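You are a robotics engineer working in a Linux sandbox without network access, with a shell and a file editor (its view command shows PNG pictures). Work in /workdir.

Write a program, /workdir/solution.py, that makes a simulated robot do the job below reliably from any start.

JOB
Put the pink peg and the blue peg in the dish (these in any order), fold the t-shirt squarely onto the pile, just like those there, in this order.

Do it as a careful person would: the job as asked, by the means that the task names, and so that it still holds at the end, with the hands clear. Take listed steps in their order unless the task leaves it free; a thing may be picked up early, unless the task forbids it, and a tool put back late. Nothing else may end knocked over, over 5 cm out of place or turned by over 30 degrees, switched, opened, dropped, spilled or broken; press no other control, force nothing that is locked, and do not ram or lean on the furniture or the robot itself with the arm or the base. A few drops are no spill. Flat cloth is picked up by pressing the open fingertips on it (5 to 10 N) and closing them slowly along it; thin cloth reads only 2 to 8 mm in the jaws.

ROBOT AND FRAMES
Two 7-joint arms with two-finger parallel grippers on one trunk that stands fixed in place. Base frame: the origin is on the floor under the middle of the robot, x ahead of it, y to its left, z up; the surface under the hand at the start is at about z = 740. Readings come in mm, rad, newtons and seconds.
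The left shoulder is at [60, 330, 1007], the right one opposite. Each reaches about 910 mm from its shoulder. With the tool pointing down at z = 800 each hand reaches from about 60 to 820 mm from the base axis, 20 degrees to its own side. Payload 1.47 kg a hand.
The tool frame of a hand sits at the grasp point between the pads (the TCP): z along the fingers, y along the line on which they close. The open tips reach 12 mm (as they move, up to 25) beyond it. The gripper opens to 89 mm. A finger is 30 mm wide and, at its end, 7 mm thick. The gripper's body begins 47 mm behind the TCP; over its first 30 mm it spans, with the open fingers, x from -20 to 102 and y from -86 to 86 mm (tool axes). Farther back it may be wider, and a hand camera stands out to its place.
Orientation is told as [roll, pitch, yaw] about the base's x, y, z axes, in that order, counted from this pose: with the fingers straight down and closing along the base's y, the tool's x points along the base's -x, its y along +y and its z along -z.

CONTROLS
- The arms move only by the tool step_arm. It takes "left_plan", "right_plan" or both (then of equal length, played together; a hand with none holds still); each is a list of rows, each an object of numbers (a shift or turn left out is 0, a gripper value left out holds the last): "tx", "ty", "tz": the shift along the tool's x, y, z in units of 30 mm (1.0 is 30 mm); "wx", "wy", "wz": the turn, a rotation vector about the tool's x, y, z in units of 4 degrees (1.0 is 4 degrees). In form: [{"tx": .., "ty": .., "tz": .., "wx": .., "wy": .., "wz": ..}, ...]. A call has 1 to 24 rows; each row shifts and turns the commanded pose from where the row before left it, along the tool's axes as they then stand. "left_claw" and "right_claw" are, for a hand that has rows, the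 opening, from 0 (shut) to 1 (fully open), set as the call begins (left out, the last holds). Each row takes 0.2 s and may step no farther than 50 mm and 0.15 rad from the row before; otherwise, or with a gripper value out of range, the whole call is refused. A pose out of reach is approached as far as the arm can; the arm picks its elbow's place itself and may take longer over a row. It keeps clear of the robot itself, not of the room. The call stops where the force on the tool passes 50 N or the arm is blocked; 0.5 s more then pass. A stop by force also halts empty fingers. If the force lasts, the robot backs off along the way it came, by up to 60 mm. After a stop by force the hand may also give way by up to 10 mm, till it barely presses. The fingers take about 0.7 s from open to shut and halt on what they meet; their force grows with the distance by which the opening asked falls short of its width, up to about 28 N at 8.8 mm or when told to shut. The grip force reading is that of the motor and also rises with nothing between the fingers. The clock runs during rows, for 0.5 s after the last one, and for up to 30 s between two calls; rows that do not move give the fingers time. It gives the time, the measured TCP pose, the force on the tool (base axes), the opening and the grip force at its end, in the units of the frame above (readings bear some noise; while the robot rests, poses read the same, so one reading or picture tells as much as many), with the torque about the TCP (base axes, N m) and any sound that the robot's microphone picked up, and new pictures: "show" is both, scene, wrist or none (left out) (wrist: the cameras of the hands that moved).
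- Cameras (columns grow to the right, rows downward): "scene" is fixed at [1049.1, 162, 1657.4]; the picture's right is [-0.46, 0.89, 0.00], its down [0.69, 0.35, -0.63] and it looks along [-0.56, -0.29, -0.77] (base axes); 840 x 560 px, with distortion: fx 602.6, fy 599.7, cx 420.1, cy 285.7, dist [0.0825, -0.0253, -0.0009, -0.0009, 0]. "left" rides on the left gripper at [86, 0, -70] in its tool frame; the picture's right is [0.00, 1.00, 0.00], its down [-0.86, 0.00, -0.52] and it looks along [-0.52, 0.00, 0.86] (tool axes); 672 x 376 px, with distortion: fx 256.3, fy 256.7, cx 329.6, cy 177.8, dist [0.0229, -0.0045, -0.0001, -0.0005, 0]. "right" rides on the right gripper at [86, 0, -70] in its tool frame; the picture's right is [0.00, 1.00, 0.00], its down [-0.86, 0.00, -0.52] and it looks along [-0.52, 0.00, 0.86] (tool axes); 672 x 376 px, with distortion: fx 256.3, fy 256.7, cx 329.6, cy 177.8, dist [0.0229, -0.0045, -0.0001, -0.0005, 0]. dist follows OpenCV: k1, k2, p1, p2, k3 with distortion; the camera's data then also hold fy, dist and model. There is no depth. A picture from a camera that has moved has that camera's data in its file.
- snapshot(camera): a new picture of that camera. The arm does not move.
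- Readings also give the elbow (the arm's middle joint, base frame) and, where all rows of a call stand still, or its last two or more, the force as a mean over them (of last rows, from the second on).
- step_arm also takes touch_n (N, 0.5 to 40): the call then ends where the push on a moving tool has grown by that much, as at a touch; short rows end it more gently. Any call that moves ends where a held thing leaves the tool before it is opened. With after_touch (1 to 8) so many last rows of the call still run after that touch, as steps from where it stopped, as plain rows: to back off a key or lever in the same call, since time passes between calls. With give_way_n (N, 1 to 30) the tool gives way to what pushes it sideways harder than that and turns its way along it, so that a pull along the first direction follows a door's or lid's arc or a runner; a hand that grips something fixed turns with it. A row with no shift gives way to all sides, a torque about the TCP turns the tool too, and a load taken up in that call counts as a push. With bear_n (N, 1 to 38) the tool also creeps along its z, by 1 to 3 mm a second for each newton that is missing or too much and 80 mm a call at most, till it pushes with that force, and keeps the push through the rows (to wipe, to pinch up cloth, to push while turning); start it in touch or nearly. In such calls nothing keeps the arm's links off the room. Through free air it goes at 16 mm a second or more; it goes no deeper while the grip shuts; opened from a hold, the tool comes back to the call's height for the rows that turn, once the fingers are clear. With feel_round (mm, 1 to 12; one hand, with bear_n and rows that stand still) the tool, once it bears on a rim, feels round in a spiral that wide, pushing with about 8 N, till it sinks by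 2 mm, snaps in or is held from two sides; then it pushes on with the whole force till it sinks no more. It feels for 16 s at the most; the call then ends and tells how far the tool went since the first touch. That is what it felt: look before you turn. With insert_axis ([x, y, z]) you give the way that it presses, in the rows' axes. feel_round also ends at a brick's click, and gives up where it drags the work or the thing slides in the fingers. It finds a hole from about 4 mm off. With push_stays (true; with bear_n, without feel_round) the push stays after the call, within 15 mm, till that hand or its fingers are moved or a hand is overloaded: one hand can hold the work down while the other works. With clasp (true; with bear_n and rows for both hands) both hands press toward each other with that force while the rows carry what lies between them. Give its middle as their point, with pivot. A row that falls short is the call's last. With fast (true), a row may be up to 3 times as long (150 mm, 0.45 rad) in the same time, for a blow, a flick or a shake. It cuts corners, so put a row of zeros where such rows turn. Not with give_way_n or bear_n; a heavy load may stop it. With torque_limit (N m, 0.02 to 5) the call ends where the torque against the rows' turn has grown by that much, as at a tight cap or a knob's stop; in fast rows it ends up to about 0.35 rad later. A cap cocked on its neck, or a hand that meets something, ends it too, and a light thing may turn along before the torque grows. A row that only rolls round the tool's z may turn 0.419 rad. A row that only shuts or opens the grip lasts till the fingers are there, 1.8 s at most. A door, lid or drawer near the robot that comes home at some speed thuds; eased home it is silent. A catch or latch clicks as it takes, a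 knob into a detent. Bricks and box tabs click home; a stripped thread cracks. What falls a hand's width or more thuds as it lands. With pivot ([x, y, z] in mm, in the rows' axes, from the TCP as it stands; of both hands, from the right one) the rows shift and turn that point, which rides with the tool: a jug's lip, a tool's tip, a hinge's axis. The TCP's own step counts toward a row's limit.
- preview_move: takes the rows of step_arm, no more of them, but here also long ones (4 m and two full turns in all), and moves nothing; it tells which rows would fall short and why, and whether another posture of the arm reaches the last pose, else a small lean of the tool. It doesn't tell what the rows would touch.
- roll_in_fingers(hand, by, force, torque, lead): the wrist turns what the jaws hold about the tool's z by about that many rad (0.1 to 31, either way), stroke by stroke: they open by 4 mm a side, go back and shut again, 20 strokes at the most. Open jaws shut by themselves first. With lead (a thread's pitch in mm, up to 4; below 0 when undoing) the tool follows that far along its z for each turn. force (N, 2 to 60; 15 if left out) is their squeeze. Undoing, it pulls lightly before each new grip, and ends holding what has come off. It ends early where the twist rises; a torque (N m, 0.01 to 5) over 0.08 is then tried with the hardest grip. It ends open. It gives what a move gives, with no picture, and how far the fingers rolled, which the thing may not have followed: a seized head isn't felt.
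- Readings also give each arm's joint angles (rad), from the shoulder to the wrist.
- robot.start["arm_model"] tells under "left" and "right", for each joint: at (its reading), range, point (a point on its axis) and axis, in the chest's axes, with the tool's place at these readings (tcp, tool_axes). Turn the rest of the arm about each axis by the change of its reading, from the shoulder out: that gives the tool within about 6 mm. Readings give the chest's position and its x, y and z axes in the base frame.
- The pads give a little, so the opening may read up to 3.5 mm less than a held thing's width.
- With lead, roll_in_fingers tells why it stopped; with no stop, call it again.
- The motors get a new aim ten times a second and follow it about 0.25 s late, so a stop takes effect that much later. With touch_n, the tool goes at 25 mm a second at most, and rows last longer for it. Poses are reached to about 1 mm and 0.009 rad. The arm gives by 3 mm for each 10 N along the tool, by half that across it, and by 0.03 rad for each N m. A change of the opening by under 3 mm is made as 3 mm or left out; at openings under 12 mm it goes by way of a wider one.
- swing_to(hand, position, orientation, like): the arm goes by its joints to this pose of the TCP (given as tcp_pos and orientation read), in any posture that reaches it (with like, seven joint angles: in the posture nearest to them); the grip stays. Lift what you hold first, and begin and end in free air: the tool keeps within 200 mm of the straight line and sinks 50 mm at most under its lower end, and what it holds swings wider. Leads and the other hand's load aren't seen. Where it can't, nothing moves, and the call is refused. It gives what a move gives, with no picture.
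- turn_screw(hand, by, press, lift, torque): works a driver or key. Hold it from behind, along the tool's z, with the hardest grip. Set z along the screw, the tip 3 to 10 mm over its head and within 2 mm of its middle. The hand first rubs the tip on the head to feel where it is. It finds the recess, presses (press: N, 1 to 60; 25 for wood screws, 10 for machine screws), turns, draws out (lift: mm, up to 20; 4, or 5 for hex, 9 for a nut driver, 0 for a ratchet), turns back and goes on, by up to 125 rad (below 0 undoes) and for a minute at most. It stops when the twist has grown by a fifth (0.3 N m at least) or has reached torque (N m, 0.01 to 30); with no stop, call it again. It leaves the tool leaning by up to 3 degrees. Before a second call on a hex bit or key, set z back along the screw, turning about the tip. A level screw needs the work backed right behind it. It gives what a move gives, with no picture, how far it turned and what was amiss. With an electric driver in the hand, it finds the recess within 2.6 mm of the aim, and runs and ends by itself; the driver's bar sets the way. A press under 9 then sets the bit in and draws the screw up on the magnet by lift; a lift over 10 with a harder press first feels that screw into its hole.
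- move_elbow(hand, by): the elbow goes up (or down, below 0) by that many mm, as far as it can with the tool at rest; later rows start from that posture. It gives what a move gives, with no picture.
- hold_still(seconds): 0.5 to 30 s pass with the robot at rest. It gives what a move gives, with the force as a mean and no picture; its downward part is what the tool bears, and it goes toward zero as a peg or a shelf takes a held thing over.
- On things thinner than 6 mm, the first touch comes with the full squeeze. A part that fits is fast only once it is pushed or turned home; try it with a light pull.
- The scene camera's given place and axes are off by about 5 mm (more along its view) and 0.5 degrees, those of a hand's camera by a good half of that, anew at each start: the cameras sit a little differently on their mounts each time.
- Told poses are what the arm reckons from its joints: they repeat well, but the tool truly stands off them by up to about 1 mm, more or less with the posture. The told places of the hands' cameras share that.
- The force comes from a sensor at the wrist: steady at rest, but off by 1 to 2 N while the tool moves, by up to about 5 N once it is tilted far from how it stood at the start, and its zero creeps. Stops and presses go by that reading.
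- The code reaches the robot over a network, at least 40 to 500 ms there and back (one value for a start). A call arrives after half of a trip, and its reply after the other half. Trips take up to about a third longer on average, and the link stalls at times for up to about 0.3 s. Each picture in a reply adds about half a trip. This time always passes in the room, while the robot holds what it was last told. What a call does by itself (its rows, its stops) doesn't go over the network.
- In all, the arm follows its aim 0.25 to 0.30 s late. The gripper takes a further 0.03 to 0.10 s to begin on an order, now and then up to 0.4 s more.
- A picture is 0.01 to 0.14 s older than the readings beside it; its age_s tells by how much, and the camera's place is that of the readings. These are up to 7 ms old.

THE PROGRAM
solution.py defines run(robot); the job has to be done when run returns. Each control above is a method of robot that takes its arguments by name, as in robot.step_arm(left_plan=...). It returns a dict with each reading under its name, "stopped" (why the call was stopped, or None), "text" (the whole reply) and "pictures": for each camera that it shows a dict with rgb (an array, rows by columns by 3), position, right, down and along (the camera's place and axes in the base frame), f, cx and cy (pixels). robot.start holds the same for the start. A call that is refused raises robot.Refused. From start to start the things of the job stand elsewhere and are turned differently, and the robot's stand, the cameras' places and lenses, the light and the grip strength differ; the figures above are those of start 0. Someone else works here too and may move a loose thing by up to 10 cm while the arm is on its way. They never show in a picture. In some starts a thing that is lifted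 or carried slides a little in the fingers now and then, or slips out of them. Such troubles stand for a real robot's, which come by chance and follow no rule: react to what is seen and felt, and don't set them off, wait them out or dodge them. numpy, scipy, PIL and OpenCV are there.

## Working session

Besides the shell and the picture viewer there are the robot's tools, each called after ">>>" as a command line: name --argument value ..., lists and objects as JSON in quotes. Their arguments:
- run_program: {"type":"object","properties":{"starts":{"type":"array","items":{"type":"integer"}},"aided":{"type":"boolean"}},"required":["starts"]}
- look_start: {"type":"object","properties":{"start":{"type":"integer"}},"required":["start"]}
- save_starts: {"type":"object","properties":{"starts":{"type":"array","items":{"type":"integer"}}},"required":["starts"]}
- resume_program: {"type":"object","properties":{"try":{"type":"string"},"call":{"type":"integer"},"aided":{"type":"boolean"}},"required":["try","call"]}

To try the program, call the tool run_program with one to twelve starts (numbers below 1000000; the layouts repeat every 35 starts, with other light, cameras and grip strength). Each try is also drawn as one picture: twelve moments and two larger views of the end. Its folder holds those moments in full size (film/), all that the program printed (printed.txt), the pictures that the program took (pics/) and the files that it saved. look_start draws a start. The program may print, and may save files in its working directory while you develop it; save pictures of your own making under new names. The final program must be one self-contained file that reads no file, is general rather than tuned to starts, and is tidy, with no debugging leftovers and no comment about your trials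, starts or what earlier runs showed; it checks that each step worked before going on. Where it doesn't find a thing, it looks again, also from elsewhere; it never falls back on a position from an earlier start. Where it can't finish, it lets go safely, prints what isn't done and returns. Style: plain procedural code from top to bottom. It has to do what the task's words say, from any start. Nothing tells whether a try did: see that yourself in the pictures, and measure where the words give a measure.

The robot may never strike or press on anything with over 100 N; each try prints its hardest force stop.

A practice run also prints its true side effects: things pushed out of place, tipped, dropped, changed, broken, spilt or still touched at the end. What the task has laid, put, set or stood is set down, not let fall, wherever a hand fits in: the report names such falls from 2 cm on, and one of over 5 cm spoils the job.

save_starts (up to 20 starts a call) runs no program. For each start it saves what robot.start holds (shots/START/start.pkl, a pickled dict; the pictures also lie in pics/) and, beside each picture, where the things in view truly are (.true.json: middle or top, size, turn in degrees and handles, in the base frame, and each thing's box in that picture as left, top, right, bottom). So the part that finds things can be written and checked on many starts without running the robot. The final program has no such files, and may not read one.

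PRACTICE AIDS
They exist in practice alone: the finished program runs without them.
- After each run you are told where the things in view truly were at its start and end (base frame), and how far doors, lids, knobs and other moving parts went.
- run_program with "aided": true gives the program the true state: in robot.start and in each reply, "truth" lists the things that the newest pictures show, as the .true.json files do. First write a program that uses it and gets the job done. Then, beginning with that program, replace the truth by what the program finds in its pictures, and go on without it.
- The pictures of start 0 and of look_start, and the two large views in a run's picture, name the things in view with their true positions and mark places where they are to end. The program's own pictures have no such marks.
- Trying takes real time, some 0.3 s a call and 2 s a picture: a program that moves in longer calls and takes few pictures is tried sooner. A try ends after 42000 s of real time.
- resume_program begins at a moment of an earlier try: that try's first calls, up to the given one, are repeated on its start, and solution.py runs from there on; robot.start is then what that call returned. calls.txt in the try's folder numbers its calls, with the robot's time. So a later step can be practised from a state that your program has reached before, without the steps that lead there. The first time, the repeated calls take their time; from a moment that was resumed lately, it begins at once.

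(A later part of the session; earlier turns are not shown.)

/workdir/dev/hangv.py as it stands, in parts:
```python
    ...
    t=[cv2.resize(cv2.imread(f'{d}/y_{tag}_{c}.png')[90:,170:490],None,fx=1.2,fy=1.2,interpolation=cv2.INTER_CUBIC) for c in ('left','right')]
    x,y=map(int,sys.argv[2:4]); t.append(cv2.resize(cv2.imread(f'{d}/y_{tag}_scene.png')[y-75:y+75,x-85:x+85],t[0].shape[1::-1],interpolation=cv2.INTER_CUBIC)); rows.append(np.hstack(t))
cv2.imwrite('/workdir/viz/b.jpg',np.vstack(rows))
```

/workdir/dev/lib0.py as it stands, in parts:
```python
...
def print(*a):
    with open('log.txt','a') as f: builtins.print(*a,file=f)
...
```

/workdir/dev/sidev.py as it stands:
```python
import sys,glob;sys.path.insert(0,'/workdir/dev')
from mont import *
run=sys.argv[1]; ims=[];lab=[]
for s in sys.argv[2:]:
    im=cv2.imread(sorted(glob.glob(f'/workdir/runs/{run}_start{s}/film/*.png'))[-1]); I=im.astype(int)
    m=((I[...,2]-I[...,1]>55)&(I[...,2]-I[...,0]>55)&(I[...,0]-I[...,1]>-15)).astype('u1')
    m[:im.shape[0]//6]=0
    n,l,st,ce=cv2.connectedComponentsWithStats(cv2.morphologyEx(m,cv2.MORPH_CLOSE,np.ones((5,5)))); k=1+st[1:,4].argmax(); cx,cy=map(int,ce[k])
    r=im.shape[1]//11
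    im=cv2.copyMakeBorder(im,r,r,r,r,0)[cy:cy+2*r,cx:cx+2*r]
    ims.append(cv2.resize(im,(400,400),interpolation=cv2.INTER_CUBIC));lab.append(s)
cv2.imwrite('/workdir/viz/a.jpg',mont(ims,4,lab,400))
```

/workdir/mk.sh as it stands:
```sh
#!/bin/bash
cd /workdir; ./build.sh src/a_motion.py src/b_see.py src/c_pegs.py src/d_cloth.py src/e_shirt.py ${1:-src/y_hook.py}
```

View /workdir/viz/a.jpg

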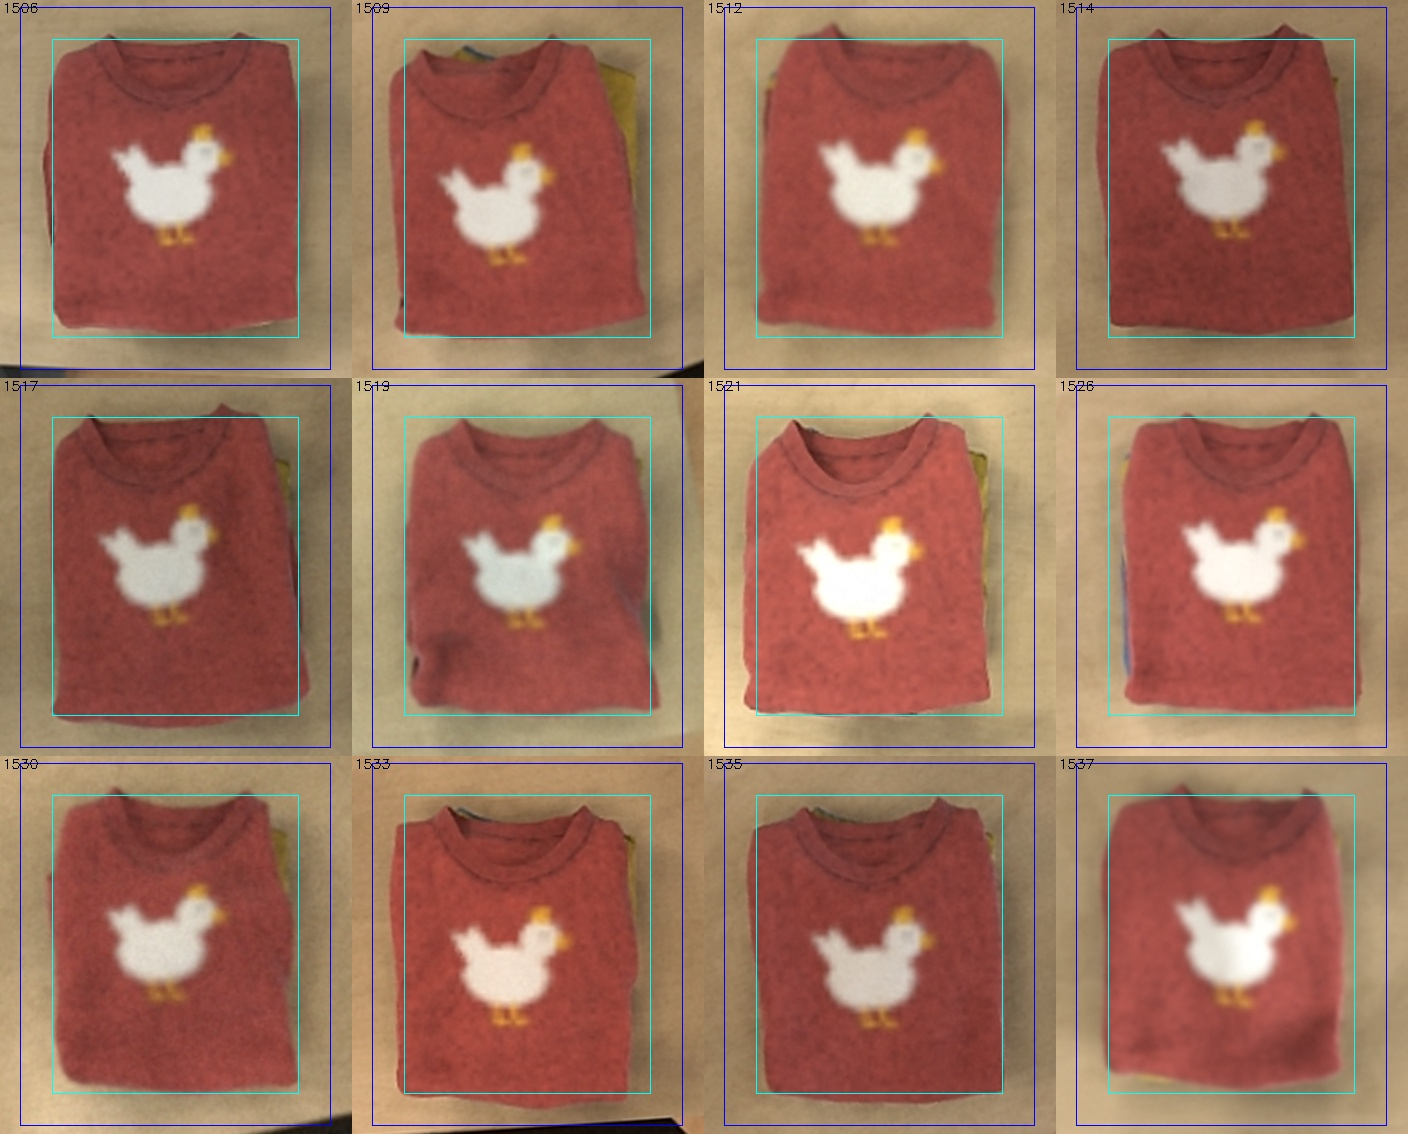

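```bash
cd /workdir && rm -f viz/a.jpg; python dev/sidev.py 096 1506 1509 1512 1514 1517 1519 1521 1526 1530 1533 1535 1537 && cp viz/a.jpg viz/b.jpg; cat src/c_pegs.py | tail -75; ./mk.sh && (T="END BULGE SIDE MISMATCH OUT" timeout 500 python dev/rep2.py 096 1506 1509 1512 1514 1517 1519 1521 1526 1530 1533 1535 1537 2>&1 | sed -E 's/(SIDE -?1 [23] [A-Za-z]+).*/\1/; s/^END.*/END/; s/^BULGE ([0-9.]+) \[[^]]*\] ([0-9.]+).*/B \1 \2/' | tr '\n' ';' | sed 's/==/\n==/g'); ./final.sh; cmp solution.py runs/096_start1506/solution.py && echo "final is the tried one"
```

```text
def pick_peg(hand, peg, colour, opening, force):
    """True if the hand ends with the peg lifted."""
    park(OTHER[hand])
    set_jaws([hand], opening)
    peg = hover_over(hand, peg, lambda shot: see_peg(shot, colour), 120, opening)
    if peg is None:
        return False
    note("PEG", colour, peg["middle"], peg["axis"], peg["long"], peg["short"], true(colour + " peg").get("centre"), true(colour + " peg").get("yaw"))  #dev
    heading = jaw_heading(hand, peg["middle"], peg["axis"] + 90, near=pose_of(hand)[3])
    grasp = tips_at(hand, peg["middle"], TABLE, heading, opening, level=True)
    move({hand: [raised(grasp, 60), raised(grasp, 30)]})
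    feel_down(hand, raised(grasp, -4), force)
    height = pose_of(hand)[2] - grasp[2]
    if height < 17:
        lift([hand], 2.5 if height < 10 else 0.5)
        set_jaws([hand], 0)
        if not holds_peg(hand):
            set_jaws([hand], opening)
    lift([hand], 110)
    return holds_peg(hand)


def place_peg(hand, dish, aside):
    """Sets the held peg down in the dish, `aside` from its middle line. False if the dish isn't there."""
    dish = hover_over(hand, dish, see_dish, 170, 16)
    if dish is None:
        return False
    note("DISH", dish["middle"], dish["axis"], dish["long"], dish["short"], true("dish").get("centre"), true("dish").get("yaw"))  #dev
    if holds_peg(hand):
        across = unit(dish["axis"] + 90)
        spot = dish["middle"] + aside * across * np.sign(across @ unit(now["dish_side"]))
        heading = jaw_heading(hand, spot, dish["axis"] + 90, near=pose_of(hand)[3])
        set_down(hand, tips_at(hand, spot, TABLE, heading, 16, level=True))
    return True


def set_down(hand, floor):
    move({hand: [raised(floor, 80), raised(floor, 50)]})
    feel_down(hand, raised(floor, -4))
    set_jaws([hand], 25)
    lift([hand], 110)


def peg_in_dish(peg, dish):
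    ends = [peg["middle"] + k * 40 * unit(peg["axis"]) - dish["middle"] for k in (-1, 1)]
    return all(abs(end @ unit(dish["axis"])) < 72 and abs(end @ unit(dish["axis"] + 90)) < 42 for end in ends)


def put_peg_in_dish(colour, aside):
    """True once the peg is seen lying in the dish."""
    for grip in (*PEG_GRIPS, None):
        dish = search(see_dish, now["dish"])
        if dish is None:
            return False
        now["dish"] = dish["middle"]
        now.setdefault("dish_side", dish["axis"] + 90)
        see = lambda shot: see_peg(shot, colour)
        peg = see(picture(nearer_hand(dish["middle"]))) or search(see, dish["middle"] - [150, 0])
        if peg is None:
            return False
        now["mat"].setdefault(colour, peg["middle"])
        if peg_in_dish(peg, dish):
            return True
        hand = nearer_hand((peg["middle"] + dish["middle"]) / 2)
        if grip and pick_peg(hand, peg, colour, *grip) and not place_peg(hand, dish, aside):
            move({hand: view_pose(hand, dish["middle"], 420)})
            dish = see_dish(picture(hand))
            if dish is None or not place_peg(hand, dish, aside):
                heading = jaw_heading(hand, peg["middle"], peg["axis"] + 90)
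                back = tips_at(hand, peg["middle"], TABLE, heading, 16, level=True)
                move({hand: raised(back, 130)})
                set_down(hand, back)
    return False


built

== 1506;SIDE -1 2 True;SIDE -1 3 True;SIDE 1 2 True;SIDE 1 3 True;END;B 9.5 8.1;
== 1509;SIDE -1 2 True;SIDE -1 3 True;SIDE 1 2 True;SIDE 1 3 True;END;B 3.1 17.2;END;B 2.0 9.1;
== 1512;SIDE -1 2 True;SIDE -1 3 True;SIDE 1 2 True;SIDE 1 3 True;END;B 9.5 8.3;
== 1514;SIDE -1 2 True;SIDE -1 3 True;SIDE 1 2 True;SIDE 1 3 True;SIDE 1 3 True;END;B 6.5 5.4;
== 1517;SIDE -1 2 True;SIDE -1 3 True;SIDE 1 2 True;SIDE 1 3 True;END;B 4.7 18.2;END;B 5.0 9.6;
== 1519;MISMATCH left 064_right.png;SIDE -1 2 True;SIDE -1 3 True;SIDE 1 2 True;SIDE 1 3 True;END;B 7.2 5.5;END;
== 1521;SIDE -1 2 True;SIDE -1 3 True;SIDE 1 2 True;SIDE 1 3 True;END;B 8.0 8.0;
== 1526;SIDE -1 2 True;SIDE -1 3 True;SIDE 1 2 True;SIDE 1 3 True;END;B 6.3 5.3;Not done with the t-shirt: spreading it failed.;
== 1530;MISMATCH left 060_right.png;MISMATCH left 062_right.png;MISMATCH left 064_right.png;MISMATCH left 067_right.png;MISMATCH right 108_left.png;MISMATCH right 126_left.png;MISMATCH right 142_left.png;MISMATCH right 169_left.png;MISMATCH left 203_right.png;MISMATCH left 205_right.png;
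== 1533;SIDE -1 2 True;SIDE -1 3 True;SIDE 1 2 True;SIDE 1 3 True;END;B 5.2 7.6;
== 1535;SIDE -1 2 True;SIDE -1 3 True;SIDE 1 2 True;SIDE 1 3 True;END;B 4.9 7.1;
== 1537;SIDE -1 2 True;SIDE -1 3 True;MISMATCH left 164_right.png;MISMATCH right 173_left.png;SIDE 1 2 True;SIDE 1 3 True;END;B 9.5 6.2;1132 solution.py
final is the tried one
```

View /workdir/viz/b.jpg

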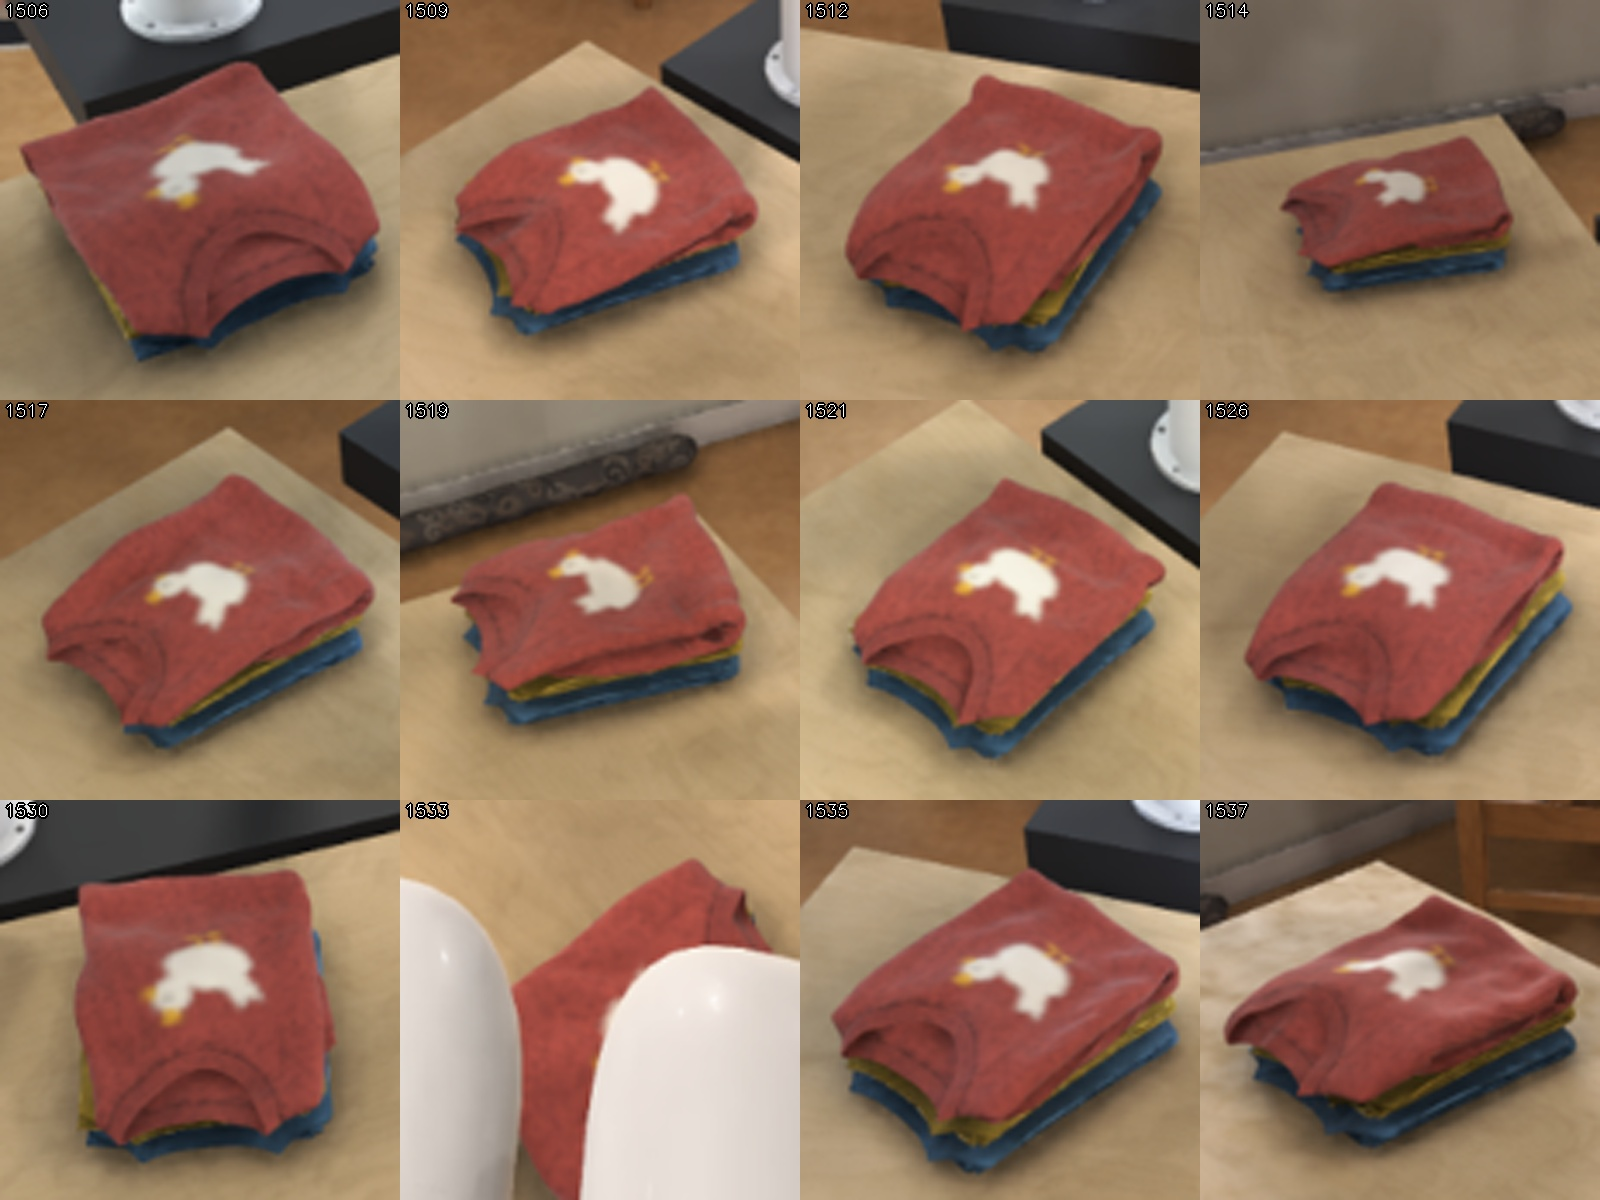

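```bash
cd /workdir && for s in 1506 1509 1512 1514 1517 1519 1521 1526 1530 1533 1535 1537; do echo "$s: $(ls runs/096_start$s/pics/*.png | xargs -n1 basename | sed 's/_left.png/l/;s/_right.png/r/;s/_scene.png/s/' | head -22 | tr '\n' ' ')"; done; grep -nE "open\(|pickle|imwrite|truth|#dev|note\(|dump\(|import os|time\." solution.py; grep -nE "print\(" solution.py; grep -nE "#" solution.py | cut -c1-150; python -m pyflakes solution.py 2>&1 | head; python -c "import importlib.util as u;s=u.spec_from_file_location('s','solution.py');m=u.module_from_spec(s);s.loader.exec_module(m);print(m.run)"
```

```text
1506: 000l 000r 000s 004l 005l 009l 018l 027l 028l 029l 030l 033l 042l 051l 052l 053l 054l 055l 059r 061r 064r 079r 
1509: 000l 000r 000s 004l 005l 008l 017l 026l 027l 028l 029l 032l 041l 050l 051l 052l 053l 054l 057r 060r 062r 076r 
1512: 000l 000r 000s 004l 005l 008l 017l 026l 027l 029l 030l 034l 043l 052l 053l 054l 055l 056l 060r 062r 065r 080r 
1514: 000l 000r 000s 004l 005l 008l 017l 026l 027l 028l 029l 032l 041l 050l 051l 052l 053l 054l 058r 060r 063r 077r 
1517: 000l 000r 000s 004l 005l 009l 018l 027l 028l 029l 030l 034l 043l 052l 053l 054l 055l 056l 061r 063r 066r 080r 
1519: 000l 000r 000s 004l 005l 007l 011l 019l 028l 029l 031l 032l 036l 044l 053l 054l 055l 056l 057l 061r 062r 064r 
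1521: 000l 000r 000s 004l 005l 008l 017l 026l 027l 028l 029l 033l 042l 051l 052l 053l 054l 055l 059r 061r 063r 078r 
1526: 000l 000r 000s 004l 005l 008l 017l 026l 027l 028l 029l 033l 042l 051l 053l 054l 055l 056l 060r 062r 065r 079r 
1530: 000l 000r 000s 004l 005l 008l 017l 026l 027l 028l 029l 033l 042l 051l 052l 053l 054l 055l 059r 060r 062r 064r 
1533: 000l 000r 000s 004l 005l 009l 018l 027l 028l 029l 030l 034l 043l 052l 053l 054l 055l 056l 060r 063r 066r 081r 
1535: 000l 000r 000s 004l 005l 008l 018l 027l 028l 029l 030l 034l 043l 052l 053l 054l 055l 056l 060r 062r 065r 079r 
1537: 000l 000r 000s 004l 005l 008l 017l 026l 027l 028l 029l 032l 041l 050l 051l 052l 053l 054l 058r 060r 063r 077r 
1047:    """Tucks in what sticks out at the packet's sides, deeper the second time. True if it then lies squarely."""
1127:        print(f"Not done: the {colour} peg is not in the dish.")
1130:        print(f"Not done with the t-shirt: {failed} failed.")
22:CLEAR = TABLE + 165                     # a hand passes over everything on the table at this height
23:NEAR_LIMIT = 265.0                      # no cloth is laid nearer to the robot
24:CELL, CORNER, MAP_SIZE = 2.0, np.array([150.0, -1000.0]), (450, 1100)  # the grid of the table's maps
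27:INSET = 9.0                             # how far inside its tip a sleeve is pinched
28:CREASE = 89.0                           # the side creases' distance from the middle line
29:HEM_GRIP, HEM_GOAL = 136.0, 5.0         # how far out a hem's corner is pinched unless it has tipped in, and is laid
30:FOLD_AT = 237.0                         # the cross fold's distance from the collar
31:GRIP_HALF, TOE = 46.0, 11.0             # half the hands' distance on the packet, and their lean toward each other
32:TOE_IN = 6.0                            # their further lean, which keeps the hanging flaps shut
34:PEG_GRIPS = [(35, 3), (35, 3), (26, 5), (26, 8), (35, 3)]  # opening and push; narrow ones fit beside the other peg
35:PACKET_GRIPS = [(44, 3.6), (52, 3.6), (52, 0.8)]           # opening, and the least thickness to be held
36:TUCKS = [(12, 25), (30, 45)]                               # how far under the chest the fingers go, and their slant
38:now = {}                                # the robot, its latest readings, and where the dish and the pegs were seen
41:# ---------------------------------------------------------------- geometry
76:# ---------------------------------------------------------------- moving
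194:            stations[hand][0][2] -= 0.3 * force_on(hand)[2]  # rows begin at the aim, which lies below a pressing hand
263:# ---------------------------------------------------------------- seeing
394:# ---------------------------------------------------------------- the pegs
493:# ---------------------------------------------------------------- handling cloth
566:# ---------------------------------------------------------------- measuring the shirt
697:# ---------------------------------------------------------------- spreading the shirt
826:# ---------------------------------------------------------------- folding
929:# ---------------------------------------------------------------- onto the pile
python3.13: No module named pyflakes
<function run at 0x7fc7238311c0>
```

View /workdir/runs/096_start1537/film.png

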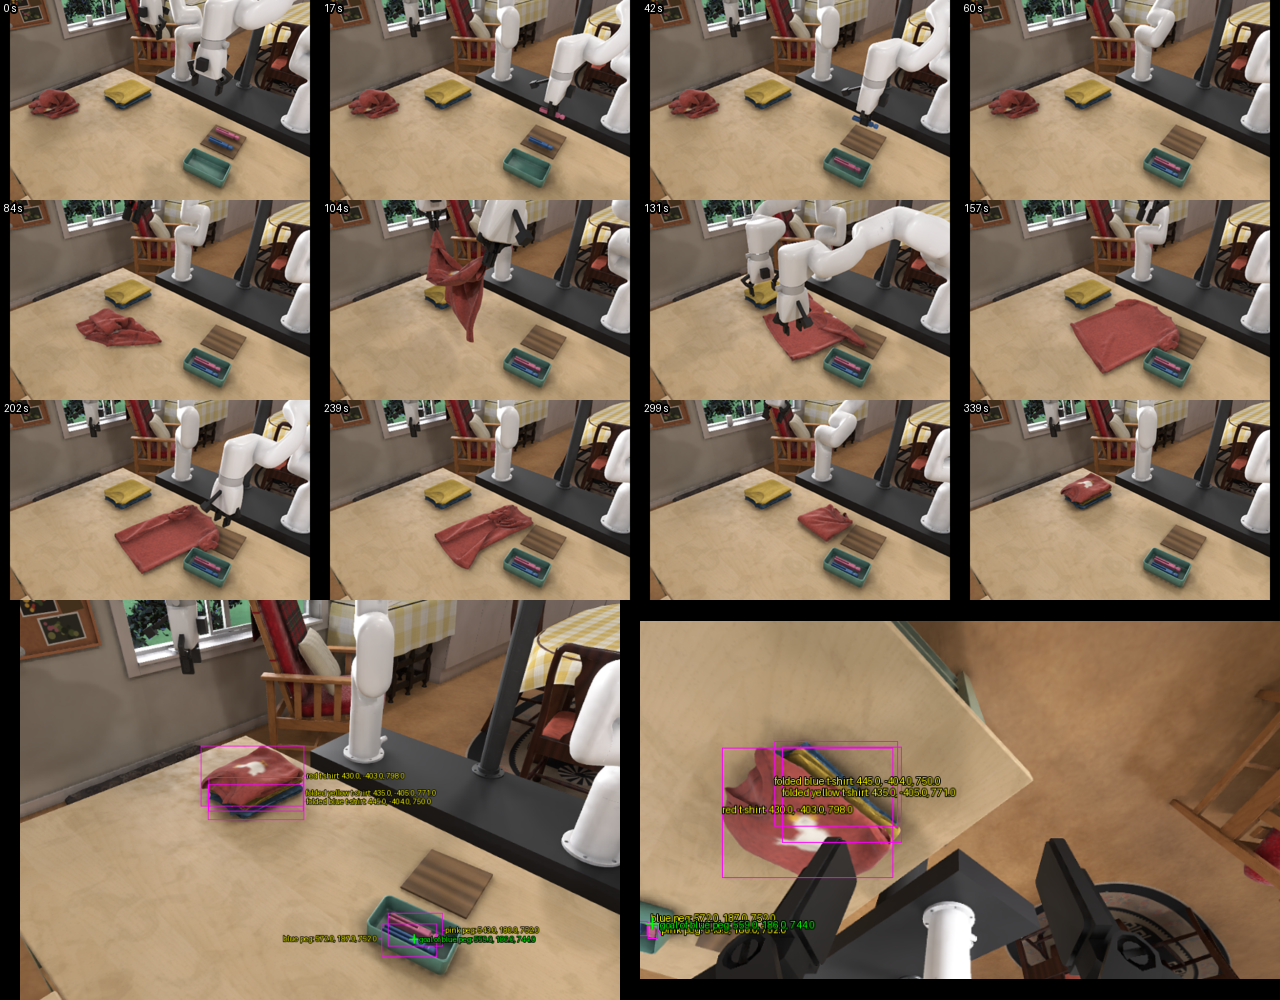

